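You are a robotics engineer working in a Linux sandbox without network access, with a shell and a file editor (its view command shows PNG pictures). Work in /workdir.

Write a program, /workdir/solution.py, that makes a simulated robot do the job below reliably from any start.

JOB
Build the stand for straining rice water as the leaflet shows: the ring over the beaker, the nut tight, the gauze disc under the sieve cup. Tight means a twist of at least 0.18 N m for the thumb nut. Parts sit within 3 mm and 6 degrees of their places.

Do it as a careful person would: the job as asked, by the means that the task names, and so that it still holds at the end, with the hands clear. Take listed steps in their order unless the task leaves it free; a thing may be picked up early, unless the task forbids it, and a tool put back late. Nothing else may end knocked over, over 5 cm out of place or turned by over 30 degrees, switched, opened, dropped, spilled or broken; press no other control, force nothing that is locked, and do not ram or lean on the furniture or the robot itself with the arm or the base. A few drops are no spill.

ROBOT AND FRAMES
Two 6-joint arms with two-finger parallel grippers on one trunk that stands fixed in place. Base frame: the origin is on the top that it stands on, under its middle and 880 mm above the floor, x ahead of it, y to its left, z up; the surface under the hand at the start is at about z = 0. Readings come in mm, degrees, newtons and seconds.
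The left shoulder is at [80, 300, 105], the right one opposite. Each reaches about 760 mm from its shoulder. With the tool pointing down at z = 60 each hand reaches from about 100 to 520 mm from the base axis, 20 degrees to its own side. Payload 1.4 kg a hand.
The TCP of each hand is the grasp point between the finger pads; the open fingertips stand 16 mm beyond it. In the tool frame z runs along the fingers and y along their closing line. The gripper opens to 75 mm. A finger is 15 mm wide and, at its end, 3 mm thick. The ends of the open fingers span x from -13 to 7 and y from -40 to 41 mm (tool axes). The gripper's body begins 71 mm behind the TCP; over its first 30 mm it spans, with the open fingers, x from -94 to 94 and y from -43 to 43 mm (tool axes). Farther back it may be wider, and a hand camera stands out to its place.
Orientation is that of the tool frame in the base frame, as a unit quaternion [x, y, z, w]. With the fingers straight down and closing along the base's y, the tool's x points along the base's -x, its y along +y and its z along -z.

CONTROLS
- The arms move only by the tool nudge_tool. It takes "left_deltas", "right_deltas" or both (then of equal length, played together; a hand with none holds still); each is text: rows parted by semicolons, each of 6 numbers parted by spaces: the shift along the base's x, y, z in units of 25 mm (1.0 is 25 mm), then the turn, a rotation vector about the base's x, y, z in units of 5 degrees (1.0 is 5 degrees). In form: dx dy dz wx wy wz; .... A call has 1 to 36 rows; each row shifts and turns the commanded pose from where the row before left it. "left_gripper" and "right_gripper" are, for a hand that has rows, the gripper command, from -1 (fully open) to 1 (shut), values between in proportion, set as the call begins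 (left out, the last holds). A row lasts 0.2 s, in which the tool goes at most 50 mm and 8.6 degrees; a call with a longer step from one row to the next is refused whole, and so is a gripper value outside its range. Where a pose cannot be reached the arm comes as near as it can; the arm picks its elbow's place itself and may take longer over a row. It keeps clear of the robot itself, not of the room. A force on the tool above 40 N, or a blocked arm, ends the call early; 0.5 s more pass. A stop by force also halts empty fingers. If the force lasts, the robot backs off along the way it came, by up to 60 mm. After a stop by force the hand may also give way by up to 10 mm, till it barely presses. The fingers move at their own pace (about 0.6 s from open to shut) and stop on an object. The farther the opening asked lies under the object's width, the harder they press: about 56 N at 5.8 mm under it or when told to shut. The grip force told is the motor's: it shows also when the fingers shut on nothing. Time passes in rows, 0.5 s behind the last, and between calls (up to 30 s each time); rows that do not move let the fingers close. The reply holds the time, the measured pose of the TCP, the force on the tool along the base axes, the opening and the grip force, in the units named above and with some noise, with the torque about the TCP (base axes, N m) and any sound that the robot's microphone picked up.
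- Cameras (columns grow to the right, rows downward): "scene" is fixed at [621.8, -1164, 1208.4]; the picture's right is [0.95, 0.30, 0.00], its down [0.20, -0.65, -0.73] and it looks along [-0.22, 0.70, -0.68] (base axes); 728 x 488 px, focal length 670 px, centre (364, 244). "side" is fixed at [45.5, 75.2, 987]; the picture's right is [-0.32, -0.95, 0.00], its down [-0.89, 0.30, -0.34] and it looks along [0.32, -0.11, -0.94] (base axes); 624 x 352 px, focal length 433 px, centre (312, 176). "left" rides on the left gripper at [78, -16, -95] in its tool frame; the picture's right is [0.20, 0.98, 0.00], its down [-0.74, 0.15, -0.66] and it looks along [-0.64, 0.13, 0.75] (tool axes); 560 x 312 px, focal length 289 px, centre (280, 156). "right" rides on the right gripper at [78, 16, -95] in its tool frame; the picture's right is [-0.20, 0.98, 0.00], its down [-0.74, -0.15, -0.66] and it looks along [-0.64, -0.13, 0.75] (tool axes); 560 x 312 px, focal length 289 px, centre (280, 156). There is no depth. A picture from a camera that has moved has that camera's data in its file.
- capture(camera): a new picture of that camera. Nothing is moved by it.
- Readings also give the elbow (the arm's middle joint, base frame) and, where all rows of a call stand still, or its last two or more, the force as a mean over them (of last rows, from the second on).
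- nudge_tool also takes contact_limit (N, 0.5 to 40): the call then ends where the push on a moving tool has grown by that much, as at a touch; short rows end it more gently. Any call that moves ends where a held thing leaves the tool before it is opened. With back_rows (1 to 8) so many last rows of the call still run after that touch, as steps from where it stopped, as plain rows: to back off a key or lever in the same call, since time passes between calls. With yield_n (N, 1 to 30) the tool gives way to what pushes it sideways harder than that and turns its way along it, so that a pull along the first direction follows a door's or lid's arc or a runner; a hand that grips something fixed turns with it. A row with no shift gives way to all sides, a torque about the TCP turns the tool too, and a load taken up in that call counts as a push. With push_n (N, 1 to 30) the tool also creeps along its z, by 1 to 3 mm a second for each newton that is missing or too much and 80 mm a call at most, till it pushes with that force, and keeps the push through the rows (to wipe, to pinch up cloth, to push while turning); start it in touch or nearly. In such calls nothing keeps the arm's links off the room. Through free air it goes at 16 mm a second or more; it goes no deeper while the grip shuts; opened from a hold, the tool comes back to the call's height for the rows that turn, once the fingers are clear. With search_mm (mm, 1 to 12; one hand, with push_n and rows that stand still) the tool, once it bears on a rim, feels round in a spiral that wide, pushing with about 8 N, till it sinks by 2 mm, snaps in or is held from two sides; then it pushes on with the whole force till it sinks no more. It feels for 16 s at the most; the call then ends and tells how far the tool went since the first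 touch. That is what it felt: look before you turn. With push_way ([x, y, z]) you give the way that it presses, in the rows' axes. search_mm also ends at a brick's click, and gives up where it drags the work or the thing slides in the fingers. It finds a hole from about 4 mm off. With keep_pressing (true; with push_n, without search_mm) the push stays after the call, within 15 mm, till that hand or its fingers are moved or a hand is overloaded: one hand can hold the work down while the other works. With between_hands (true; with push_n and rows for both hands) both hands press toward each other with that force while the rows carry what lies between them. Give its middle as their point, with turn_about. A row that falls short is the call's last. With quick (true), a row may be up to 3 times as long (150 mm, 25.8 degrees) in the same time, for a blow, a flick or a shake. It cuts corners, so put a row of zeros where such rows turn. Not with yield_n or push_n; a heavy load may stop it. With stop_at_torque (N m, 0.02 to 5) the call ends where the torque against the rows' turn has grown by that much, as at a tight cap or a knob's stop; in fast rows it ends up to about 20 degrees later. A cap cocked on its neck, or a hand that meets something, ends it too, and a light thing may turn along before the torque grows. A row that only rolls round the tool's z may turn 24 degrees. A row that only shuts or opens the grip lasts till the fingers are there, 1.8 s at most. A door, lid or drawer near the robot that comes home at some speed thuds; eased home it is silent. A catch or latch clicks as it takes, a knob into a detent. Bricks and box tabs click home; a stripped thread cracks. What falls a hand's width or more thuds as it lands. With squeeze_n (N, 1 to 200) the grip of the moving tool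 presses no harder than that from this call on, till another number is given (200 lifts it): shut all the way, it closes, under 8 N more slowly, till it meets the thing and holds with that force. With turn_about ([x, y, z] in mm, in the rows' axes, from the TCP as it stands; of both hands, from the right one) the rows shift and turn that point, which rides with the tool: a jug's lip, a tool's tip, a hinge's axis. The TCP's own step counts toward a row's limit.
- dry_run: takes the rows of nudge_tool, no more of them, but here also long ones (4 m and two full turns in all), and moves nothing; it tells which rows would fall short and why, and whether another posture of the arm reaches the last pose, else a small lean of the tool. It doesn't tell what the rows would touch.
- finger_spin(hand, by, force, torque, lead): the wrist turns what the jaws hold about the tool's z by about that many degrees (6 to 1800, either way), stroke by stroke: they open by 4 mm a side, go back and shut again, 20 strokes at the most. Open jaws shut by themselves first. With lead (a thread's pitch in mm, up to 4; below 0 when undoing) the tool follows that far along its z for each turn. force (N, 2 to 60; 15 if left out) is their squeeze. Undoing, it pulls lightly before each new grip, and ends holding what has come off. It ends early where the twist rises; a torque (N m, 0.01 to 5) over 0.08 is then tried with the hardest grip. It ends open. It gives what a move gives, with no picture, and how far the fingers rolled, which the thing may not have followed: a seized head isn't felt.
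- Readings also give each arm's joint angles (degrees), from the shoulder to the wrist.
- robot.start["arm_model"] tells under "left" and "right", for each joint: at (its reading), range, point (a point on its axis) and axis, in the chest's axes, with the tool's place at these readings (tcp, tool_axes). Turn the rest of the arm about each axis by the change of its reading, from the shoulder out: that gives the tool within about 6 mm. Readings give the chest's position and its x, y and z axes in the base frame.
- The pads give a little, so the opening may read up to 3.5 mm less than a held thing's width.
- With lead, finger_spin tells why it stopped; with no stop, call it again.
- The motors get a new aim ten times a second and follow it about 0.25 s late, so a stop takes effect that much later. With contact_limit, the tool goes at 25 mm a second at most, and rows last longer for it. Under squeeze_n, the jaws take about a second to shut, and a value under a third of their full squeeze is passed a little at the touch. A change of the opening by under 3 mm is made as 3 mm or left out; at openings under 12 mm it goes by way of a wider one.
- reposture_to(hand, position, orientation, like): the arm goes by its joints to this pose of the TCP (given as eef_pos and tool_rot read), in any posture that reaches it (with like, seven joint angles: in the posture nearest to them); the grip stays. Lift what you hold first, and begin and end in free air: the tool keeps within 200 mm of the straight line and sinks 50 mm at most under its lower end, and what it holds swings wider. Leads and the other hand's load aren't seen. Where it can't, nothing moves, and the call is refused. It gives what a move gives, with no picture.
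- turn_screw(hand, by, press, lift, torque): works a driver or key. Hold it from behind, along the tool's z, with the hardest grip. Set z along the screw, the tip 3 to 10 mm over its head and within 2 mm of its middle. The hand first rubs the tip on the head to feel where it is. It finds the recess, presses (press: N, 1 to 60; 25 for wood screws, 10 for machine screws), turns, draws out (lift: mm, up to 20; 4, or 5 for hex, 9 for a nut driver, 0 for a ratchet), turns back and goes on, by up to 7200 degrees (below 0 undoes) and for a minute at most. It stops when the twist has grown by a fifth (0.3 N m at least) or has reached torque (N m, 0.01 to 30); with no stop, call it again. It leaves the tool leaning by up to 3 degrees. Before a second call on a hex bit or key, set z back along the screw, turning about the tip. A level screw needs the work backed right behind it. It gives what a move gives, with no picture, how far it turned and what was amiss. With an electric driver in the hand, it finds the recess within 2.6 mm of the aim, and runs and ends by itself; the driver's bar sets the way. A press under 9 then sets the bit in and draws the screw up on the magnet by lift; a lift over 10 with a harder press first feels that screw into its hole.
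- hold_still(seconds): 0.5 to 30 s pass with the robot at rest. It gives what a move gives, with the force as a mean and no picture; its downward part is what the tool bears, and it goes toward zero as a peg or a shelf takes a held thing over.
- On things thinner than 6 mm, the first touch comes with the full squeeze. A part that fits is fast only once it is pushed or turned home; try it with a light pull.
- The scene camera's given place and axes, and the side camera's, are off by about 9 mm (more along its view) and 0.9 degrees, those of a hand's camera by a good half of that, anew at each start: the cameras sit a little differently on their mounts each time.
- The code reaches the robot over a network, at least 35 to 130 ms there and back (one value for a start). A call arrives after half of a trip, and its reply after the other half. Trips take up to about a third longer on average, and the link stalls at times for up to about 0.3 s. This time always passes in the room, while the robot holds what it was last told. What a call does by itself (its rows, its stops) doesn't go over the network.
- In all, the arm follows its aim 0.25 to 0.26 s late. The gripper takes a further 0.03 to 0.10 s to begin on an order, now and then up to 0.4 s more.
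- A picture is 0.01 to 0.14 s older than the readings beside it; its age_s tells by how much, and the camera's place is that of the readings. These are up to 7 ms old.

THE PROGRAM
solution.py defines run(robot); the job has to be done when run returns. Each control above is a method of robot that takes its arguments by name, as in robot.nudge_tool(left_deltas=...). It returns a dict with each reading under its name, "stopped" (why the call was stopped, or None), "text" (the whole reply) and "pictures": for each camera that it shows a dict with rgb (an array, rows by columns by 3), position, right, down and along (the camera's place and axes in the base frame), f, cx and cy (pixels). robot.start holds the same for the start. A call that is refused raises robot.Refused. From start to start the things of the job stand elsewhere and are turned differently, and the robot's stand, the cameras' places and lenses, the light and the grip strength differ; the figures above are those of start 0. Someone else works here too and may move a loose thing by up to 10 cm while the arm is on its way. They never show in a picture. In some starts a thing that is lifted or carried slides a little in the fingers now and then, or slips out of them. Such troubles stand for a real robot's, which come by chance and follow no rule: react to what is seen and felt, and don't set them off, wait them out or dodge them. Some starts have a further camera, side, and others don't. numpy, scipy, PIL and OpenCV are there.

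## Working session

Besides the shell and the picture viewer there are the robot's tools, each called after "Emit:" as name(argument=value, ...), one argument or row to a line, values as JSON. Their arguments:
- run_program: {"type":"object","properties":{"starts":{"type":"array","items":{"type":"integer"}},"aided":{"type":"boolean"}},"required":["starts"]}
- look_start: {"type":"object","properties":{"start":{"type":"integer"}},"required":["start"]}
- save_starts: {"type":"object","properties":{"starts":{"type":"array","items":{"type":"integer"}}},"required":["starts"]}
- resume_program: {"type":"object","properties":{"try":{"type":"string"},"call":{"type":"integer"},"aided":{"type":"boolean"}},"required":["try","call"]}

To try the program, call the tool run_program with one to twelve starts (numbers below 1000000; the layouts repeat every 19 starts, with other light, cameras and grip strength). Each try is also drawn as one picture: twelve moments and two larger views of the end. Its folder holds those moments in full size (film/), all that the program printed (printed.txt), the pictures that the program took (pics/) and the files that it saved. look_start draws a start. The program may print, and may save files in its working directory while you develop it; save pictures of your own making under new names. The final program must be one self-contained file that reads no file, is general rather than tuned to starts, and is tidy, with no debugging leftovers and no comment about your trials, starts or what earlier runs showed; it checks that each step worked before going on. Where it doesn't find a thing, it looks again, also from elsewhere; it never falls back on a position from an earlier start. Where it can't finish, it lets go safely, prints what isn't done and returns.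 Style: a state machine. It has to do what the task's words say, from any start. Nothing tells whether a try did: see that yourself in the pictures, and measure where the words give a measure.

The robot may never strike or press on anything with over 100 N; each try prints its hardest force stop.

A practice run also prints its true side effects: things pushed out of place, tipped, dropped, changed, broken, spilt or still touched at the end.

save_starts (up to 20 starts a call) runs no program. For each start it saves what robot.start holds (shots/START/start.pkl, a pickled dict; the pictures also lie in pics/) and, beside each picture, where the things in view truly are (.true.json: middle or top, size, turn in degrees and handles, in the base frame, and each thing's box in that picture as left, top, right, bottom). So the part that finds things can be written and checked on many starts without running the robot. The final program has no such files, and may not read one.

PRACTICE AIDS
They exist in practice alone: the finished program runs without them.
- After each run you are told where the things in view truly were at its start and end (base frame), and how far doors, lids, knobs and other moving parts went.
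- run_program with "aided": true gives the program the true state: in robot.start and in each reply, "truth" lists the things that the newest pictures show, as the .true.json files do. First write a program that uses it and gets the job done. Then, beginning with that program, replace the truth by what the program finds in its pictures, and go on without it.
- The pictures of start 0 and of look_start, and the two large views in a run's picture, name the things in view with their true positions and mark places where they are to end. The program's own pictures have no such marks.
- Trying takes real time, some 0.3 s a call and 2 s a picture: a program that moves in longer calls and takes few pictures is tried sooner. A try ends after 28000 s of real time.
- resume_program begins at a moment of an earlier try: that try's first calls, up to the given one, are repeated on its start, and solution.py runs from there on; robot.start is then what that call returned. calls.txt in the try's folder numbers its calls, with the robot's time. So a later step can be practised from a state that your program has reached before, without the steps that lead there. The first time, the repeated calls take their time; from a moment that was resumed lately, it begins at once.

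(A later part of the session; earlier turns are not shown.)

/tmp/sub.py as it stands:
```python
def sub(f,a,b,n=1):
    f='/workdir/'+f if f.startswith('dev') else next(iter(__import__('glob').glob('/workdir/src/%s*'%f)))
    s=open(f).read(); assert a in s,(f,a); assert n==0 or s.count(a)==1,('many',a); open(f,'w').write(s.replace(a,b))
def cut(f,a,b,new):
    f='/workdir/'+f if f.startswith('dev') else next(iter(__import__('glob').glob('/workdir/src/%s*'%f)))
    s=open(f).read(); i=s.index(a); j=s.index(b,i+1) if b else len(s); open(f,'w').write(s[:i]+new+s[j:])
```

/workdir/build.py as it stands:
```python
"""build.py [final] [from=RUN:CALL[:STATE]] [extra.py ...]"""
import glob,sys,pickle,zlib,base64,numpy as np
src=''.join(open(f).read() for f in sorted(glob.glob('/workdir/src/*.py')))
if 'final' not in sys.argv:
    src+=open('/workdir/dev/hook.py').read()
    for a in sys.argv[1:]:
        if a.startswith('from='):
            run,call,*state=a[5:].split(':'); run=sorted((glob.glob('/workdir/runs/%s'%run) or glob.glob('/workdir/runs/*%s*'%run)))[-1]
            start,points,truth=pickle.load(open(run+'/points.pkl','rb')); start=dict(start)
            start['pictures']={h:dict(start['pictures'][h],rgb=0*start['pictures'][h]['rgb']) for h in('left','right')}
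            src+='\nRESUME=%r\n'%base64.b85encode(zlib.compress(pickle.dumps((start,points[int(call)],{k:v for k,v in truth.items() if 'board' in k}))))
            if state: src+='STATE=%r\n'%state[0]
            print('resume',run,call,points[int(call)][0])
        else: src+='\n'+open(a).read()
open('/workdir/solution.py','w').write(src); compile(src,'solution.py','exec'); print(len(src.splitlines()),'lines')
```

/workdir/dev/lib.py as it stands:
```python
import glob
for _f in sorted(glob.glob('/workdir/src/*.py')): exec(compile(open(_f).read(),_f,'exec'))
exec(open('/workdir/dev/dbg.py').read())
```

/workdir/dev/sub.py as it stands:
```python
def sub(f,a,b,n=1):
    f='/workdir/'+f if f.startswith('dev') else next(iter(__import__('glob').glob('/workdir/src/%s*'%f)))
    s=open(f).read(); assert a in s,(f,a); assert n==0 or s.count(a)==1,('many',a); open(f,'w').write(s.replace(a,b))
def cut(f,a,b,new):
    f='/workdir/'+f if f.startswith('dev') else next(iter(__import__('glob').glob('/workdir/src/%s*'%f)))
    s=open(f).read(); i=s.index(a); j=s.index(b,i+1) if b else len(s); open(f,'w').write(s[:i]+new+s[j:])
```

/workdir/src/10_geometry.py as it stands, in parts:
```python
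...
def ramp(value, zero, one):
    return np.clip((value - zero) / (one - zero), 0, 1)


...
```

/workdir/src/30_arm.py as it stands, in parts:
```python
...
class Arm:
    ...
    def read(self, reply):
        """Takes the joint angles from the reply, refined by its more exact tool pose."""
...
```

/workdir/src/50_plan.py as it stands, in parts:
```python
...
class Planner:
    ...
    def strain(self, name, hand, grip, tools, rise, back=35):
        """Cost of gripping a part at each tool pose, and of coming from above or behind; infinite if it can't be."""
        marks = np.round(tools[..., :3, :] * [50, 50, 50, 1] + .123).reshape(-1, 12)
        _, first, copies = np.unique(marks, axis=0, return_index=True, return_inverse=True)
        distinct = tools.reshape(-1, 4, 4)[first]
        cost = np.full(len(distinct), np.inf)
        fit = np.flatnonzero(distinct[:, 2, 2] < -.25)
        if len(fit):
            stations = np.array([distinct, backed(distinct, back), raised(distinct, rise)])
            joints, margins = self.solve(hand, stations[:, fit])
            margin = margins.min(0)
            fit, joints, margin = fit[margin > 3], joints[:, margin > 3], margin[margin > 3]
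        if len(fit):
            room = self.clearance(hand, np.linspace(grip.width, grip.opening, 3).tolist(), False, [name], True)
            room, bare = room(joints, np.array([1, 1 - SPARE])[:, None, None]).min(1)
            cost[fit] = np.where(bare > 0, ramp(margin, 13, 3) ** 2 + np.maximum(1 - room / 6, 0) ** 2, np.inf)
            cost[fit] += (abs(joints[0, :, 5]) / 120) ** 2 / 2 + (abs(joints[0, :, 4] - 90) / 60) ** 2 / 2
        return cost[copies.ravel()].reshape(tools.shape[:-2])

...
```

```bash
cd /workdir && python3 - <<'E'
exec(open('/workdir/dev/sub.py').read())
sub('50',"""            cost[fit] = np.where(bare > 0, ramp(margin, 13, 3) ** 2 + np.maximum(1 - room / 6, 0) ** 2, np.inf)
""","""            cost[fit] = np.where(bare > 0, np.maximum(1 - room / 6, 0) ** 2 + .3 * ramp(room, 22, 6), np.inf)
            cost[fit] += ramp(margin, 13, 3) ** 2
""")
E
python3 build.py && (python3 dev/plantest.py 0 2 4 5 7 9 11 > /tmp/a.txt & python3 dev/plantest.py 10 12 13 14 16 18 >/tmp/b.txt; wait; cat /tmp/a.txt /tmp/b.txt)
```

```text
2145 lines
0 [385.  -5.] post l30:0>0 | beak r35:60>60 | ring l35:0>0 | nut r30:15>45 | cone l40:-30>-45 | disc r30:45>45 | cup r30:45>15 STOP[-80. 130.] t0 | cup r35:90>30 | lid l40:-107>-45 18s
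2 [335. -55.] post r30:0>0 | beak r35:60>60 | ring r35:0>0 | nut r25:30>45 | cone l40:-30>-45 | disc r30:45>45 | cup r5:60>45 STOP[-80. 130.] t0 | cup r30:105>30 | lid l40:-60>-60 19s
4 [385.  -5.] post l30:0>0 | beak r75:3>45 STOP[-70. 160.] t88 | beak l45:-121>0 | ring l35:0>0 | nut r15:15>15 STOP[-100.  120.] t0 | nut r35:60>60 | cone l40:-30>-45 | disc r30:45>45 | cup r30:45>15 STOP[-80. 130.] t0 | cup r35:90>30 | lid l40:-60>-45 27s
5 [385.  45.] post l25:0>0 | beak r35:60>60 | ring l30:0>0 | nut l30:-60>-45 | cone l40:-30>-30 | disc l30:-75>-45 | cup r30:45>30 STOP[-80. 130.] t0 | cup r40:105>30 | lid l40:-60>-45 16s
7 [335. -55.] post r30:0>0 | beak r35:60>60 | ring r35:0>0 | nut r25:15>45 | cone l40:-30>-45 | disc r30:75>45 | cup r5:60>45 STOP[-80. 130.] t0 | cup r30:105>30 | lid l40:-60>-60 17s
9 [335.  -5.] post l25:0>0 | beak r35:60>60 | ring r35:90>90 | nut l25:-75>-45 | cone l40:-30>-45 | disc r30:45>45 | cup r0:45>-30 STOP[-80. 130.] t0 | cup r30:60>45 | lid l40:-119>-60 17s
11 [385.  95.] post l25:0>0 | beak r35:60>60 | ring r25:0>0 STOP[ 100. -100.] t0 | ring l30:0>0 | nut l30:-60>-45 | cone l35:-30>-30 | disc l30:-75>-45 | cup l40:30>-60 | lid l35:-45>-45 13s
10 [335.  -5.] post l25:0>0 | beak r35:60>60 | ring r35:90>90 | nut l25:-90>-45 | cone l40:-30>-45 | disc r30:45>45 | cup r35:-37>45 | lid l40:-60>-60 14s
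12 [385.  45.] post l25:0>0 | beak r35:60>60 | ring l30:0>0 | nut r20:30>30 STOP[-100.  120.] t0 | nut r40:60>60 | cone l40:-30>-30 | disc l30:-45>-45 | cup r30:45>30 STOP[-80. 130.] t0 | cup r40:105>30 | lid l40:-45>-45 22s
13 [335. -55.] post r30:0>0 | beak r35:60>60 | ring r35:0>0 | nut r25:60>45 | cone l40:-30>-45 | disc r30:45>45 | cup r5:60>45 STOP[-80. 130.] t0 | cup r30:105>30 | lid l40:-118>-60 19s
14 [335.  45.] post l25:0>0 | beak r40:60>60 | ring l25:0>0 | nut l25:-60>-45 | cone l35:-30>-45 | disc r30:45>45 | cup l35:30>-60 | lid l35:-45>-45 13s
16 [385.  -5.] post l30:0>0 | nut r20:45>45 STOP[-70. 120.] t0 | beak r35:60>60 | ring l35:0>0 | nut r35:45>45 | cone l40:-30>-45 | disc l35:-90>-60 | cup r30:45>15 STOP[-80. 130.] t0 | cup r35:90>30 | lid l40:-60>-45 23s
18 [385. -55.] post r35:0>0 | nut r115:16>45 STOP[-86. 104.] t90 | beak r35:60>60 | ring r40:0>0 | nut l60:45>-30 | cone l45:-45>-45 | disc r30:45>45 | cup r0:45>-30 STOP[-80. 130.] t0 | cup r35:45>30 | lid l45:-45>-45 21s
```

Emit:
run_program(
  starts=[1,2,4,18],
  aided=true,
)

```text
start 1: the program ran to its end; ended at 1442 s after 869 calls; force stops 0; side effects: none; picture: runs/021_start1/film.png
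truly, at the start (base frame, mm): square post middle [503.0, 35.0, 91.0], turned -90.0 degrees; measuring beaker middle [260.0, 171.0, 55.0], turned 144.0 degrees; ring arm middle [285.0, -5.0, 30.0], turned -90.0 degrees; filter cone middle [490.0, 150.0, 60.0], turned -90.0 degrees; gauze disc middle [360.0, 173.0, 21.0], turned -50.0 degrees; sieve cup middle [415.0, -157.0, 29.0], turned 0.0 degrees; sieve lid middle [255.0, -144.0, 28.0], turned 18.0 degrees; thumb nut middle [527.0, -127.0, 20.0], turned 135.0 degrees; saucepan middle [353.0, -321.0, 42.0], turned -175.0 degrees; kitchen scale middle [290.0, 315.0, 9.0], turned -88.0 degrees; kitchen scale tare button middle [206.0, 257.0, 19.0], slid to -0.0 (shut 0.0, open 2.0); plastic jar middle [455.0, 488.0, 309.0], turned -90.0 degrees; steel bowl middle [325.0, -565.0, 26.0], turned -90.0 degrees; stand foot middle [405.0, -5.0, 40.0], turned -90.0 degrees; strainer parts board middle [385.0, -5.0, 35.0], turned -90.0 degrees; jar lid middle [455.0, 488.0, 372.0], turned -90.0 degrees
truly, at the end (base frame, mm): square post middle [406.0, 40.0, 105.0], turned -91.0 degrees; measuring beaker middle [405.0, -33.0, 69.0], turned 139.0 degrees; ring arm middle [405.0, -10.0, 162.0], turned -91.0 degrees; filter cone middle [404.0, -35.0, 152.0], turned -117.0 degrees; gauze disc middle [404.0, -36.0, 174.0], turned -61.0 degrees; sieve cup middle [389.0, -53.0, 203.0], turned -133.0 degrees; sieve lid middle [404.0, -38.0, 229.0], turned 17.0 degrees; thumb nut middle [406.0, 39.0, 181.0], turned 138.0 degrees; kitchen scale tare button middle [206.0, 257.0, 19.0], slid to -0.0 (shut 0.0, open 2.0); kitchen scale middle [290.0, 315.0, 9.0], turned -88.0 degrees; saucepan middle [353.0, -321.0, 42.0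], turned -175.0 degrees; plastic jar middle [455.0, 488.0, 309.0], turned -90.0 degrees; steel bowl middle [325.0, -565.0, 26.0], turned -90.0 degrees; jar lid middle [455.0, 488.0, 372.0], turned -90.0 degrees; strainer parts board middle [385.0, -5.0, 35.0], turned -90.0 degrees; stand foot middle [405.0, -5.0, 40.0], turned -91.0 degrees
truly, parts that move: kitchen scale tare button slides from 0 (shut) to 2 (open) mm: -0 at the start, -0 to -0 on the way, -0 at the end; top drawer unit drawer slides from 0 (shut) to 475 (open) mm: 0 at the start, 0 to 0 on the way, 0 at the end
post: does not go in
post: does not go in
post: does not go in
lid: not seen in the hand
lid: not seen in the hand
lid: not seen in the hand
The stand is built.
calls 870 pictures 178 cpu 136

start 2: the program ran to its end; ended at 275 s after 172 calls; force stops 0; side effects: none; picture: runs/021_start2/film.png
truly, at the start (base frame, mm): square post middle [453.0, -15.0, 91.0], turned -90.0 degrees; measuring beaker middle [242.0, 79.0, 55.0], turned 61.0 degrees; ring arm middle [235.0, -55.0, 30.0], turned -90.0 degrees; filter cone middle [440.0, 100.0, 60.0], turned -90.0 degrees; gauze disc middle [332.0, 100.0, 21.0], turned -90.0 degrees; sieve cup middle [365.0, -207.0, 29.0], turned 0.0 degrees; sieve lid middle [212.0, -202.0, 28.0], turned 7.0 degrees; thumb nut middle [480.0, -155.0, 20.0], turned 62.0 degrees; saucepan middle [303.0, -371.0, 42.0], turned -175.0 degrees; kitchen scale middle [240.0, 265.0, 9.0], turned -88.0 degrees; kitchen scale tare button middle [156.0, 207.0, 19.0], slid to -0.0 (shut 0.0, open 2.0); stand foot middle [355.0, -55.0, 40.0], turned -90.0 degrees; strainer parts board middle [335.0, -55.0, 35.0], turned -90.0 degrees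; strainer leaflet middle [616.0, -80.0, 133.0], turned -91.0 degrees; funnel middle [565.0, -600.0, 41.0], turned -50.0 degrees; steel bowl middle [275.0, -615.0, 26.0], turned -90.0 degrees
truly, at the end (base frame, mm): square post middle [355.0, -10.0, 105.0], turned -90.0 degrees; measuring beaker middle [355.0, -83.0, 69.0], turned 59.0 degrees; ring arm middle [355.0, -60.0, 162.0], turned -90.0 degrees; filter cone middle [440.0, 100.0, 60.0], turned -90.0 degrees; gauze disc middle [332.0, 100.0, 21.0], turned -90.0 degrees; sieve cup middle [365.0, -207.0, 29.0], turned 0.0 degrees; sieve lid middle [212.0, -202.0, 28.0], turned 7.0 degrees; thumb nut middle [480.0, -155.0, 20.0], turned 62.0 degrees; kitchen scale middle [240.0, 265.0, 9.0], turned -88.0 degrees; saucepan middle [303.0, -371.0, 42.0], turned -175.0 degrees; kitchen scale tare button middle [156.0, 207.0, 19.0], slid to -0.0 (shut 0.0, open 2.0); stand foot middle [355.0, -55.0, 40.0], turned -90.0 degrees; strainer parts board middle [335.0, -55.0, 35.0], turned -90.0 degrees; steel bowl middle [275.0, -615.0, 26.0], turned -90.0 degrees; top drawer unit drawer middle [102.0, -575.0, -125.0], slid to 0.0 (shut 0.0, open 475.0)
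truly, parts that move: kitchen scale tare button slides from 0 (shut) to 2 (open) mm: -0 at the start, -0 to -0 on the way, -0 at the end; top drawer unit drawer slides from 0 (shut) to 475 (open) mm: 0 at the start, 0 to 0 on the way, 0 at the end
nut: no way to grip and place it
nut: no way to grip and place it
nut: no way to grip and place it
nut: no way to grip and place it
nut: no way to grip and place it
nut: no way to grip and place it
nut: no way to grip and place it
nut: no way to grip and place it
Not done: nut, cone, disc, cup, lid
calls 173 pictures 40 cpu 61

start 4: the program ran to its end; ended at 1344 s after 377 calls; force stops 0; side effects: none; picture: runs/021_start4/film.png
truly, at the start (base frame, mm): square post middle [503.0, 35.0, 91.0], turned -90.0 degrees; measuring beaker middle [155.0, 100.0, 27.0], turned 101.0 degrees; ring arm middle [285.0, -5.0, 30.0], turned -90.0 degrees; filter cone middle [490.0, 150.0, 60.0], turned -90.0 degrees; gauze disc middle [382.0, 150.0, 21.0], turned -90.0 degrees; sieve cup middle [415.0, -157.0, 29.0], turned 0.0 degrees; sieve lid middle [269.0, -151.0, 28.0], turned -54.0 degrees; thumb nut middle [533.0, -104.0, 20.0], turned -168.0 degrees; saucepan middle [353.0, -321.0, 42.0], turned -175.0 degrees; kitchen scale middle [290.0, 315.0, 9.0], turned -88.0 degrees; kitchen scale tare button middle [206.0, 257.0, 19.0], slid to -0.0 (shut 0.0, open 2.0); plastic jar middle [455.0, 488.0, 309.0], turned -90.0 degrees; steel bowl middle [325.0, -565.0, 26.0], turned -90.0 degrees; stand foot middle [405.0, -5.0, 40.0], turned -90.0 degrees; strainer parts board middle [385.0, -5.0, 35.0], turned -90.0 degrees; jar lid middle [455.0, 488.0, 372.0], turned -90.0 degrees
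truly, at the end (base frame, mm): square post middle [405.0, 41.0, 105.0], turned -90.0 degrees; measuring beaker middle [155.0, 100.0, 27.0], turned 101.0 degrees; ring arm middle [285.0, -5.0, 30.0], turned -90.0 degrees; filter cone middle [490.0, 150.0, 60.0], turned -90.0 degrees; gauze disc middle [382.0, 150.0, 21.0], turned -90.0 degrees; sieve cup middle [415.0, -157.0, 29.0], turned 0.0 degrees; sieve lid middle [269.0, -151.0, 28.0], turned -54.0 degrees; thumb nut middle [533.0, -104.0, 20.0], turned -168.0 degrees; kitchen scale tare button middle [206.0, 257.0, 19.0], slid to -0.0 (shut 0.0, open 2.0); kitchen scale middle [290.0, 315.0, 9.0], turned -88.0 degrees; saucepan middle [353.0, -321.0, 42.0], turned -175.0 degrees; plastic jar middle [455.0, 488.0, 309.0], turned -90.0 degrees; steel bowl middle [325.0, -565.0, 26.0], turned -90.0 degrees; jar lid middle [455.0, 488.0, 372.0], turned -90.0 degrees; stand foot middle [405.0, -5.0, 40.0], turned -90.0 degrees; strainer parts board middle [385.0, -5.0, 35.0], turned -90.0 degrees
truly, parts that move: kitchen scale tare button slides from 0 (shut) to 2 (open) mm: -0 at the start, -0 to -0 on the way, -0 at the end
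beaker: lost from sight
beaker: lost from sight
beaker: lost from sight
beaker: lost from sight
beaker: lost from sight
beaker: lost from sight
beaker: lost from sight
beaker: lost from sight
Not done: beaker, ring, nut, cone, disc, cup, lid
calls 378 pictures 79 cpu 483

start 18: the program ran to its end; ended at 419 s after 260 calls; force stops 0; side effects: none; picture: runs/021_start18/film.png
truly, at the start (base frame, mm): square post middle [503.0, -15.0, 91.0], turned -90.0 degrees; measuring beaker middle [252.0, 114.0, 55.0], turned -30.0 degrees; ring arm middle [285.0, -55.0, 30.0], turned -90.0 degrees; filter cone middle [490.0, 100.0, 60.0], turned -90.0 degrees; gauze disc middle [368.0, 113.0, 21.0], turned -155.0 degrees; sieve cup middle [415.0, -207.0, 29.0], turned 0.0 degrees; sieve lid middle [276.0, -214.0, 28.0], turned -178.0 degrees; thumb nut middle [546.0, -66.0, 14.0], turned 106.0 degrees; saucepan middle [353.0, -371.0, 42.0], turned -175.0 degrees; kitchen scale middle [290.0, 265.0, 9.0], turned -88.0 degrees; kitchen scale tare button middle [206.0, 207.0, 19.0], slid to -0.0 (shut 0.0, open 2.0); plastic jar middle [455.0, 438.0, 309.0], turned -90.0 degrees; stand foot middle [405.0, -55.0, 40.0], turned -90.0 degrees; strainer parts board middle [385.0, -55.0, 35.0], turned -90.0 degrees; jar lid middle [455.0, 438.0, 372.0], turned -90.0 degrees; steel bowl middle [325.0, -615.0, 26.0], turned -90.0 degrees
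truly, at the end (base frame, mm): square post middle [405.0, -10.0, 105.0], turned -90.0 degrees; measuring beaker middle [404.0, -83.0, 69.0], turned -28.0 degrees; ring arm middle [405.0, -60.0, 162.0], turned -90.0 degrees; filter cone middle [490.0, 100.0, 60.0], turned -90.0 degrees; gauze disc middle [368.0, 113.0, 21.0], turned -155.0 degrees; sieve cup middle [415.0, -207.0, 29.0], turned 0.0 degrees; sieve lid middle [276.0, -214.0, 28.0], turned -178.0 degrees; thumb nut middle [546.0, -66.0, 14.0], turned 106.0 degrees; kitchen scale middle [290.0, 265.0, 9.0], turned -88.0 degrees; kitchen scale tare button middle [206.0, 207.0, 19.0], slid to -0.0 (shut 0.0, open 2.0); saucepan middle [353.0, -371.0, 42.0], turned -175.0 degrees; plastic jar middle [455.0, 438.0, 309.0], turned -90.0 degrees; jar lid middle [455.0, 438.0, 372.0], turned -90.0 degrees; strainer parts board middle [385.0, -55.0, 35.0], turned -90.0 degrees; stand foot middle [405.0, -55.0, 40.0], turned -90.0 degrees; steel bowl middle [325.0, -615.0, 26.0], turned -90.0 degrees
truly, parts that move: kitchen scale tare button slides from 0 (shut) to 2 (open) mm: -0 at the start, -0 to -0 on the way, -0 at the end; top drawer unit drawer slides from 0 (shut) to 475 (open) mm: 0 at the start, 0 to 0 on the way, 0 at the end
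post: does not go in
post: not seen in the hand
nut: no way to grip and place it
nut: no way to grip and place it
nut: no way to grip and place it
nut: no way to grip and place it
nut: no way to grip and place it
nut: no way to grip and place it
nut: no way to grip and place it
nut: no way to grip and place it
Not done: nut, cone, disc, cup, lid
calls 261 pictures 73 cpu 97
```

```bash
cd /workdir && ./S 021 | cut -c1-900; ./L 021_start1 20 75 200
```

```text
# 021_start1 post: does not go in | post: does not go in | post: does not go in | lid: not seen in the hand | lid: not seen in the hand | lid: not seen in the hand | The stand is built. | calls 870 pictures 178 cpu 136
   53 RECOVER; 87 RECOVER; 120 RECOVER; 156 post[0.4 0.1 0.1 1.2]; 203 beaker[0.8 0.5 0.3 0]; 250 ring[0 0.3 1.5 0.9]; 567 nut[0.2 0.4 0.4 0]; 616 cone[0.2 0.2 0.4 0]; 661 disc[1.4 0.4 0.3 0]; 685 SET_DOWN; 740 cup[1.1 0 0.4 0]; 760 RECOVER; 766 SEEK; 786 RECOVER; 792 SEEK; 813 RECOVER; 819 SEEK; 857 lid[1.2 0.6 0.2 0]
# 021_start18 post: does not go in | post: not seen in the hand | nut: no way to grip and place it | nut: no way to grip and place it | nut: no way to grip and place it | nut: no way to grip and place it | nut: no way to grip and place it | nut: no way to grip and place it | nut: no way to grip and place it | nut: no way to grip and place it | Not done: nut, cone, disc, cup, lid | calls 261 pictures 73 cpu 97
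   57 RECOVER; 103 RECOVER; 108 SEEK; 164 post[0.9 0.5 0.2 1.3]; 207 beaker[0.8 0.4 0 0]; 256 ring[0.3 0.1 1.4 0.6]; 260 RECOVER; 260 RECOVER; 260 RECOVER; 260 RECOVER; 260 RECOVER; 260 RECOVER; 260 RECOVER; 260 RECOVER
# 021_start2 nut: no way to grip and place it | nut: no way to grip and place it | nut: no way to grip and place it | nut: no way to grip and place it | nut: no way to grip and place it | nut: no way to grip and place it | nut: no way to grip and place it | nut: no way to grip and place it | Not done: nut, cone, disc, cup, lid | calls 173 pictures 40 cpu 61
   4 SEEK; 50 post[0.3 0.7 0.1 0.4]; 96 beaker[0.8 0.5 0.3 0]; 168 ring[0.1 0.2 1 0.5]; 172 RECOVER; 172 RECOVER; 172 RECOVER; 172 RECOVER; 172 RECOVER; 172 RECOVER; 172 RECOVER; 172 RECOVER
# 021_start4 beaker: lost from sight | beaker: lost from sight | beaker: lost from sight | beaker: lost from sight | beaker: lost from sight | beaker: lost from sight | beaker: lost from sight | beaker: lost from sight | Not done: beaker, ring, nut, cone, disc, cup, lid | calls 378 pictures 79 cpu 483
   4 SEEK; 58 post[0.3 0.2 0.3 1.1]; 65 SEEK; 76 SEEK; 90 SEEK; 100 SEEK; 110 SEEK; 120 SEEK; 131 SEEK; 142 SEEK; 153 SEEK; 163 SEEK; 174 SEEK; 185 SEEK; 196 SEEK; 206 SEEK; 216 SEEK; 227 SEEK; 237 SEEK; 247 SEEK; 257 SEEK; 267 SEEK; 277 SEEK; 288 SEEK; 298 SEEK; 308 SEEK; 325 RECOVER; 332 RECOVER; 339 RECOVER; 346 RECOVER; 353 RECOVER; 360 RECOVER; 367 RECOVER; 374 RECOVER
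 20 line l off [0.1 -3.1 -3 0.4 0 0] F [-5.2 3.4 -3.6] w 21.1
 21 look l post True misfit [99.4 -7.3 23.5 -0.1 1.1 4.6] slip [-2.3 0.9 -0.3 -1.9 0.5 -2.9] TRUE [123 37 125] t1 y-89.0 err [-2.1 2 3.5] t1 | fix=0.06 post=0.48(1.5)
 21 == carry ['post'] t=46.3
 21 plan left pitch 36 bearing 1 > -3 
 21 route l 3 to [17 45 190] [41 21 68 61 110 31]
 23 route r 2 to [-5 -152 166] [13 13 82 75 56 -72]
 24 == align ['post'] t=56.3
 26 look rl post True misfit [-4.8 -1.2 59.3 0.6 0.3 -0.4] slip [0.6 -0.2 -0.7 0 -0.7 0.2] TRUE [15 42 164] t1 y-94.0 err [0.6 2 0.3] t1 | fix=0.61 fix=0.65 ring=0.40(1.3) cone=0.56(1.7) disc=0.60(2.0
 28 line l off [-2.1 0.8 6.8 -0.6 -0.6 -0.2] F [1.4 -2 1.2] w 21.1
 32 trim True 4 [0 0.3 1.1 0 -0.1 0.4]
 34 look rl post True misfit [0.3 1.2 49 0.2 -0.4 -0.3] slip [0.5 -0.4 -0.8 0.4 -1 0.9] TRUE [20 46 154] t1 y-93.0 err [-0.2 0.9 0] t0 | fix=0.62 fix=0.67 ring=0.39(1.3) cone=0.57(1.7) disc=0.59(2.0) 
 35 trim True 1 [0.1 0.2 0.8 -0.2 -0.3 0.3]
 37 look rl post True misfit [0.5 0.4 48.9 -0.2 -0.3 1.2] slip [0.4 -0.1 -0.8 -0.1 -1 0.2] TRUE [20 45 154] t1 y-92.0 err [0.1 1.6 -0.1] t0 | fix=0.62 fix=0.68 ring=0.40(1.3) cone=0.58(1.8) disc=0.59(
 37 == insert ['post'] t=66.2
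 40 dip/press ((10.91492523230417), 8) [-0.3 1.3 38 0.9 0.8 1.2]
 41 line l off [-1.8 2 13.4 -0.7 -0.9 0.1] F [1 -2.1 6.3] w 21.1
 43 dip/press (8,) [-0.8 0.4 37.6 -0.7 -1 -0.2]
 45 look rl post True misfit [-0.1 1 37.9 -0.7 -1.2 -0.7] slip [0.2 -0.3 -0.9 0.2 -1 0.7] TRUE [18 47 143] t1 y-93.0 err [0.3 0.9 -0.1] t1 | fix=0.63 fix=0.69 ring=0.42(1.4) cone=0.59(1.8) disc=0.61(2
 47 dip/press (12.0, 2.4) [0.8 1.5 37.9 -0.9 -1.6 -0.3]
 49 look rl post True misfit [0.5 1.1 37.5 -0.9 -1.7 0] slip [0.3 -0.2 -1 -0.1 -1.1 0.4] TRUE [18 47 143] t2 y-93.0 err [0.2 1.3 -0.5] t2 | fix=0.63 fix=0.69 ring=0.41(1.4) cone=0.60(1.8) disc=0.59(2.
 51 dip/press (12.0, 4.0) [0.7 1.2 37.3 -1.2 -2 0.2]
 53 look rl post True misfit [0.5 1.2 37.4 -1.2 -2 0.4] slip [0.3 -0.3 -1.1 -0.2 -1.1 0.2] TRUE [18 48 143] t2 y-92.0 err [-0.2 0.9 -0.6] t2 | fix=0.64 fix=0.70 ring=0.43(1.4) cone=0.61(1.8) disc=0.62
 53 == recover ['post'] t=87.4
 54 look l post True misfit [0.7 1 37.4 -1.3 -1.9 0.4] slip [0.2 -0.5 -1.1 -0.1 -1 0.1] TRUE [18 48 143] t2 y-92.0 err [0 0.8 -0.6] t2 | fix=0.70 cone=0.58(1.8) post=0.40(1.2)
 54 == lift ['post'] t=87.4
 55 line l off [0.8 -0.5 -1.8 0.1 0.1 0.1] F [-3.5 2.3 -2] w 21.1
 56 look l post True misfit [1.1 0.8 63.3 -1.2 -1.6 0.6] slip [0.1 -0.5 -1 -0.1 -0.9 0] TRUE [18 47 169] t2 y-92.0 err [0.8 1.5 -0.7] t2 | fix=0.68 cone=0.54(1.6) post=0.38(1.1)
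 56 == carry ['post'] t=90.3
 56 plan left pitch 35 bearing -3 > -4 
 56 route r 2 to [-161 -292 199] [-2 -27 107 81 83 -21]
 58 route l 2 to [19 46 189] [41 22 66 62 109 31]
 60 route r 2 to [-101 -113 165] [32 -15 112 51 75 -22]
 62 == align ['post'] t=102.7
 64 look rl post True misfit [-0.4 -0.6 63.1 0.2 0.4 -0.4] slip [-0.3 0.2 0.2 -0.1 0.2 -0.1] TRUE [19 44 168] t0 y-94.0 err [1.1 1.1 0.1] t0 | fix=0.53 fix=0.69 beak=0.46(1.9) nut=0.73(2.4) cone=0.55(
 65 line l off [-1.3 1.4 0.7 -0.1 0.2 0.2] F [2.1 -2.1 0.3] w 21.1
 70 trim True 5 [0.5 0.2 1 -0.2 0 0.9]
 72 look rl post True misfit [0.5 0.6 48.8 0 -0.1 0.5] slip [-0.4 0.1 0.3 0.1 0.1 0.2] TRUE [19 45 154] t0 y-92.0 err [1.4 1.6 -0.2] t0 | fix=0.54 fix=0.69 beak=0.46(1.9) nut=0.69(2.3) cone=0.58(1.8) 
 72 == insert ['post'] t=111.0
 74 dip/press ((10.80045643241391), 8) [0.2 1.4 38.4 1.1 0.9 0.6]
 75 line l off [-1.1 1.5 12.8 -0.4 -1 -0.1] F [0.2 -0.8 5.9] w 21.1
```

```bash
cd /workdir && ./L 021_start1 685 870 190 | grep -v "route\|trim\|line \|jaws"
```

```text
685 == set_down ['cup'] t=1119.9
686 look l cup True misfit [6.6 -1.1 32.9 -0.6 -0.9 0.1] slip [-0.1 0.3 0.1 0.1 -0.1 0.2] TRUE [-61 111 63] t1 y-60.0 err [-1.6 -1.1 -0.7] t1 | fix=0.33 cup=0.50(1.5)
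693 dip/press ((10.049035169428805), 1) [-3 1.3 -0.9 0.9 1.6 -0.1]
693 == release ['cup'] t=1128.7
698 == check ['cup'] t=1135.2
699 look l cup True at [-81.4 132.1 10.9 -0.3 -0.1 -59.9] TRUE [-69 114 29] t0 y-60.0 err [-1.3 -0.9 -1] t0 | fix=0.37 lid=0.43(1.3) cup=0.52(1.6)
699 == choose ['cup'] t=1135.2
699 plan right pitch 35 bearing 60 > 30 
699 == approach ['cup'] t=1135.2
704 look r cup True at [-80.7 133.5 11.7 -0.1 0.1 -60.2] TRUE [-69 114 29] t0 y-60.0 err [-0.6 0.3 -0.3] t0 | fix=0.56 cup=0.47(1.4)
704 == grasp ['cup'] t=1153.1
709 look r cup True at [-80.4 133.6 11.7 0 0.1 -60.3] TRUE [-69 114 29] t0 y-60.0 err [-0.5 0.4 -0.3] t0 | fix=0.56 cup=0.47(1.4)
714 == lift ['cup'] t=1167.0
716 look r cup True misfit [-99.8 162.1 -151 0.1 0.1 28.5] slip [-1.4 -0.8 -1.5 0.6 -1.3 1.3] TRUE [-70 112 52] t1 y-61.0 err [-0.3 0.3 -0.5] t1 | fix=0.58 cup=0.49(1.5)
716 == carry ['cup'] t=1169.1
716 plan right pitch 34 bearing 60 > 31 
720 == align ['cup'] t=1183.9
722 look lr cup True misfit [-1.1 0 35.8 -0.1 -0.5 0.7] slip [0.1 -0.1 0 0 0 -0.2] TRUE [18 -53 239] t1 y-89.0 err [0.9 0.3 -0.8] t1 | fix=0.46 fix=0.53 cup=0.50(1.5)
726 look lr cup True misfit [-0.6 -1 17.1 -0.1 0.1 0.1] slip [0.2 -0.1 0 0 0 -0.3] TRUE [18 -54 220] t1 y-90.0 err [1.2 0.3 -0.5] t1 | fix=0.45 fix=0.49 cup=0.50(1.5)
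726 == insert ['cup'] t=1187.4
729 dip/press ((9.147284501366187), 4) [1.3 0.3 8.6 -0.8 1.1 0.1]
732 dip/press (4,) [0.3 0.7 -0.6 0 -0.2 0.1]
734 look lr cup True misfit [1.2 0.5 0.1 0 -0.3 -0.2] slip [0.2 -0.2 -0.1 0 -0.1 -0.1] TRUE [20 -54 203] t1 y-90.0 err [0.5 1.2 -0.8] t1 | fix=0.48 fix=0.49 cup=0.53(1.6)
734 == release ['cup'] t=1195.4
738 == check ['cup'] t=1201.9
740 look lr cup True at [19.9 -29.5 185.6 0.5 0.9 -90] TRUE [19 -52 203] t1 y-90.0 err [1 0.1 -0.7] t1 | fix=0.48 fix=0.57 cup=0.50(1.5)
740 DONE cup [1.1 0 0.4 0] TRUE [19 -52 203] t1 y-90.0 err [1 0.1 -0.7] t1
740 == advance ['cup'] t=1201.9
744 == choose ['cup'] t=1213.5
744 plan left pitch 45 bearing -60 > -45 
744 == approach ['lid'] t=1213.5
747 search lid True [-67.5 -112 12.1 -0.2 -0.2 0] TRUE [-67 -111 28] t0 y17.0 err [-0.6 -0.9 -0.4] t0 | lid=0.02(0.0) lid=0.04(0.0) lid=0.45(1.4) lid=0.05(0.2) lid=0.06(0.2) lid=0.02(0.1)
747 look l lid True at [-67.5 -112 12.1 -0.2 -0.2 0] TRUE [-67 -111 28] t0 y17.0 err [-0.6 -0.9 -0.4] t0 | 
747 == choose ['lid'] t=1222.2
747 plan left pitch 45 bearing -30 > -30 
747 == approach ['lid'] t=1222.2
750 look l lid True at [-67.6 -111.2 12.2 -0.2 -0.4 -0.2] TRUE [-67 -111 28] t0 y17.0 err [-0.8 -0.1 -0.3] t0 | fix=0.38 lid=0.56(1.7)
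750 == grasp ['lid'] t=1226.9
755 look l lid True at [-68.1 -111 12.4 -0.2 -0.6 0.1] TRUE [-67 -111 28] t0 y17.0 err [-1.3 0 -0.1] t1 | fix=0.37 lid=0.36(1.1)
758 == lift ['lid'] t=1237.7
760 look l lid False misfit [-87.3 -80.3 -178.1 -0.7 -0.7 0] slip [-1.2 -1.2 0.1 0.3 -0.2 0.1] TRUE [-67 -109 50] t0 y17.0 err [-0.7 -1.1 0.1] t0 | fix=0.33 lid=0.32(1.0) lid=0.31(0.9) lid=0
760 == recover ['lid'] t=1239.7
761 look l lid False misfit [-87.4 -80.4 -178.1 -0.7 -0.7 -0.1] slip [-1.2 -1.2 0.1 0.3 -0.2 0.1] TRUE [-67 -109 50] t0 y17.0 err [-0.9 -1.1 0.2] t0 | fix=0.33 lid=0.33(1.0) lid=0.32(1.0) li
766 == choose ['lid'] t=1247.0
766 == seek ['lid'] t=1247.0
771 look r None None | fix=0.42
771 search lid True [-66.5 -108.8 12 0 0 -0.3] TRUE [-67 -109 28] t0 y17.0 err [0.5 0.2 -0.5] t0 | lid=0.00(0.0) lid=0.65(2.0) lid=0.07(0.2) lid=0.09(0.3)
771 == choose ['lid'] t=1257.8
771 plan left pitch 45 bearing -30 > -30 
771 == approach ['lid'] t=1257.8
776 look l lid True at [-67.1 -109.4 12.1 -0.2 -0.3 -0.9] TRUE [-67 -109 28] t0 y17.0 err [-0.2 -0.4 -0.4] t0 | fix=0.38 lid=0.55(1.7)
776 == grasp ['lid'] t=1273.4
781 look l lid True at [-67.9 -109.5 12.3 -0.2 -0.6 -1.1] TRUE [-67 -109 28] t0 y17.0 err [-1.1 -0.4 -0.2] t1 | fix=0.37 lid=0.36(1.1)
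784 == lift ['lid'] t=1284.1
786 look l lid False misfit [-87.2 -78.8 -180 -0.6 -0.5 -1.1] slip [-0.7 -0.7 0.3 0.3 -0.1 -0.1] TRUE [-66 -108 48] t1 y17.0 err [-1.8 -0.5 0.4] t0 | fix=0.34 lid=0.32(1.0) lid=0.32(1.0) lid
786 == recover ['lid'] t=1286.2
787 look l lid False misfit [-87.3 -78.8 -180.1 -0.5 -0.5 -1.1] slip [-0.7 -0.7 0.3 0.3 -0.1 -0.1] TRUE [-66 -108 48] t1 y17.0 err [-1.9 -0.5 0.3] t0 | fix=0.33 lid=0.30(0.9) lid=0.30(0.9) l
792 == choose ['lid'] t=1293.8
792 == seek ['lid'] t=1293.8
797 look r None None | fix=0.42
797 search lid True [-65.2 -109.9 12 0 0 0.7] TRUE [-65 -110 28] t0 y17.0 err [-0.2 0 -0.5] t0 | lid=0.00(0.0) lid=0.65(2.0) lid=0.08(0.2) lid=0.13(0.4)
797 == choose ['lid'] t=1304.6
797 plan left pitch 45 bearing -29 > -30 
797 == approach ['lid'] t=1304.6
802 look l lid True at [-66.1 -110.5 12.1 -0.1 -0.3 0.5] TRUE [-65 -110 28] t0 y17.0 err [-1.2 -0.4 -0.4] t0 | fix=0.38 lid=0.53(1.6)
802 == grasp ['lid'] t=1320.6
807 look l lid True at [-66.6 -110.5 12.3 -0.1 -0.6 -0.5] TRUE [-65 -110 28] t0 y17.0 err [-1.7 -0.5 -0.2] t1 | fix=0.37 lid=0.35(1.1)
811 == lift ['lid'] t=1332.6
813 look l lid False misfit [-86.5 -79.1 -180.7 -0.5 -0.6 -0.5] slip [-0.3 -1.3 -0.5 0.2 0.2 -0.2] TRUE [-65 -108 47] t0 y17.0 err [-2.1 -0.9 0.7] t1 | fix=0.34 lid=0.30(0.9) lid=0.29(0.9) l
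813 == recover ['lid'] t=1334.7
814 look l lid False misfit [-86.7 -79.1 -180.6 -0.5 -0.6 -0.5] slip [-0.3 -1.3 -0.5 0.2 0.2 -0.2] TRUE [-65 -108 47] t0 y17.0 err [-2.3 -0.9 0.7] t1 | fix=0.34 lid=0.30(0.9) lid=0.30(0.9) l
819 == choose ['lid'] t=1341.9
819 == seek ['lid'] t=1341.9
824 look r None None | fix=0.42
824 search lid True [-63.9 -109.7 12 0 0 0.1] TRUE [-64 -110 28] t0 y17.0 err [0.1 0.3 -0.5] t0 | lid=0.00(0.0) lid=0.65(2.0) lid=0.08(0.2) lid=0.09(0.3)
824 == choose ['lid'] t=1352.8
824 plan left pitch 45 bearing -30 > -30 
824 == approach ['lid'] t=1352.8
829 look l lid True at [-64.9 -110.2 12.1 -0.2 -0.2 -0.3] TRUE [-64 -110 28] t0 y17.0 err [-1 -0.2 -0.4] t0 | fix=0.38 lid=0.51(1.5)
829 == grasp ['lid'] t=1367.5
834 look l lid True at [-65.3 -110.2 12.3 -0.2 -0.6 0.2] TRUE [-64 -110 28] t0 y17.0 err [-1.4 -0.1 -0.2] t1 | fix=0.37 lid=0.36(1.1)
837 == lift ['lid'] t=1378.0
839 look l lid True misfit [-84.5 -77.9 -181.1 -0.7 -1 0.6] slip [-1.6 0.1 -0.2 -0.2 -0.7 -0.2] TRUE [-64 -107 46] t1 y17.0 err [-1.3 -0.6 1.3] t1 | fix=0.35 lid=0.32(1.0) lid=0.33(1.0)
839 == carry ['lid'] t=1380.0
839 plan left pitch 44 bearing -30 > -30 
842 == align ['lid'] t=1393.3
843 look l lid True misfit [-2.9 1.7 24.1 0.9 1.1 0] slip [0 0 0 -0.2 0.1 0] TRUE [17 -30 252] t3 y17.0 err [0.1 1.3 0.3] t2 | fix=0.32 lid=0.36(1.1)
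848 look l lid True misfit [-1.6 1.8 13 0.1 0.4 0.4] slip [0.1 0 0 -0.2 0.2 -0.1] TRUE [18 -30 241] t2 y17.0 err [0.4 1.2 0.3] t1 | fix=0.43 lid=0.36(1.1)
848 == insert ['lid'] t=1398.6
850 dip/press ((10.029298420872834), 4) [-0.9 -1.2 2.4 1.1 1.2 0.3]
852 dip/press (4,) [0.6 0.4 0.5 1.1 1.3 0.5]
853 look l lid True misfit [0.4 0.3 0.3 0.3 0.7 0.2] slip [0.2 -0.1 0.3 0.2 -1.3 0] TRUE [21 -32 228] t1 y17.0 err [-0.4 1.4 0.4] t1 | fix=0.39 lid=0.40(1.2)
853 == release ['lid'] t=1403.6
856 == check ['lid'] t=1408.8
857 look l lid True at [20 -31.6 213.2 0.7 -0.3 0.3] TRUE [19 -33 229] t1 y17.0 err [0.9 1.2 -0.3] t1 | fix=0.06 lid=0.57(1.7)
857 DONE lid [1.2 0.6 0.2 0] TRUE [19 -33 229] t1 y17.0 err [0.9 1.2 -0.3] t1
857 == advance ['lid'] t=1408.8
859 == review ['lid'] t=1416.1
862 look l None None | fix=0.44
867 look r None None | fix=0.55
867 == withdraw ['lid'] t=1435.0
869 == report ['lid'] t=1442.2
```

```bash
cd /workdir && cat > dev/tr.py <<'E'
"""tr.py RUN NAME: changes of a thing's true place over the calls"""
import sys,glob,pickle
run=sorted(glob.glob('/workdir/runs/%s*'%sys.argv[1]))[-1]
calls=pickle.load(open(run+'/calls.pkl','rb'))[0]; last=None; a=int(sys.argv[3]) if len(sys.argv)>3 else 0; b=int(sys.argv[4]) if len(sys.argv)>4 else 9999; prev=0
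for i,(n,kw,r) in enumerate(calls):
    if not isinstance(r,dict) or not r.get('truth'): continue
    t=r['truth']; t=t['things'] if isinstance(t,dict) else t
    for x in t:
        if sys.argv[2] in x['name']:
            now=(x['centre'],x['tilt'],x['yaw'])
            if now!=last and a<=i<=b: print('%d..%d'%(prev,i),*now)
            last=now; prev=i
E
python3 dev/tr.py 021_start1 'sieve cup' 735; ./L 021_start1 734 750 | grep "route\|line"; ./L 021_start1 836 870 | grep "route\|line"
```

```text
736 line r off [0.9 0 1.1 0 -0.2 0.1] F [-3 -2.3 -3.2] w 25.7
740 route l 2 to [-177 308 201] [-2 -27 107 81 83 -21]
742 route r 3 to [-160 -292 202] [-2 -27 107 81 83 -21]
744 route l 3 to [-141 -120 78] [66 16 106 13 93 3]
747 route l 3 to [-86 -101 78] [64 21 99 20 112 25]
838 line l off [-0.3 2 -5.9 0.6 0.4 0.1] F [-0.7 -0.3 -3.1] w 16.5
839 route l 4 to [14 -27 269] [47 29 43 66 100 11]
845 line l off [-0.6 0 -6 0.8 0.8 -0.1] F [3.6 -2.6 2.4] w 16.5
855 line l off [1.6 -1.3 1.2 -0.2 -0.3 0.4] F [-2.4 3.2 -3.8] w 40.5
857 route l 3 to [-177 308 202] [-2 -27 107 81 83 -21]
859 route l 2 to [-71 63 201] [45 11 76 71 101 26]
862 route l 2 to [-177 308 202] [-2 -27 107 81 83 -21]
864 route r 2 to [-131 24 197] [63 9 81 66 116 45]
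867 route r 2 to [-160 -292 202] [-2 -27 107 81 83 -21]
```

```bash
cd /workdir && sed -i 's/if sys.argv\[2\] in x\[.name.\]:/if sys.argv[2] in x["name"]:/' dev/tr.py && python3 dev/tr.py 021_start1 'sieve cup' 700; python3 dev/show.py 021_start1 plain 740l 843 857 862
```

```text
(no output)
```

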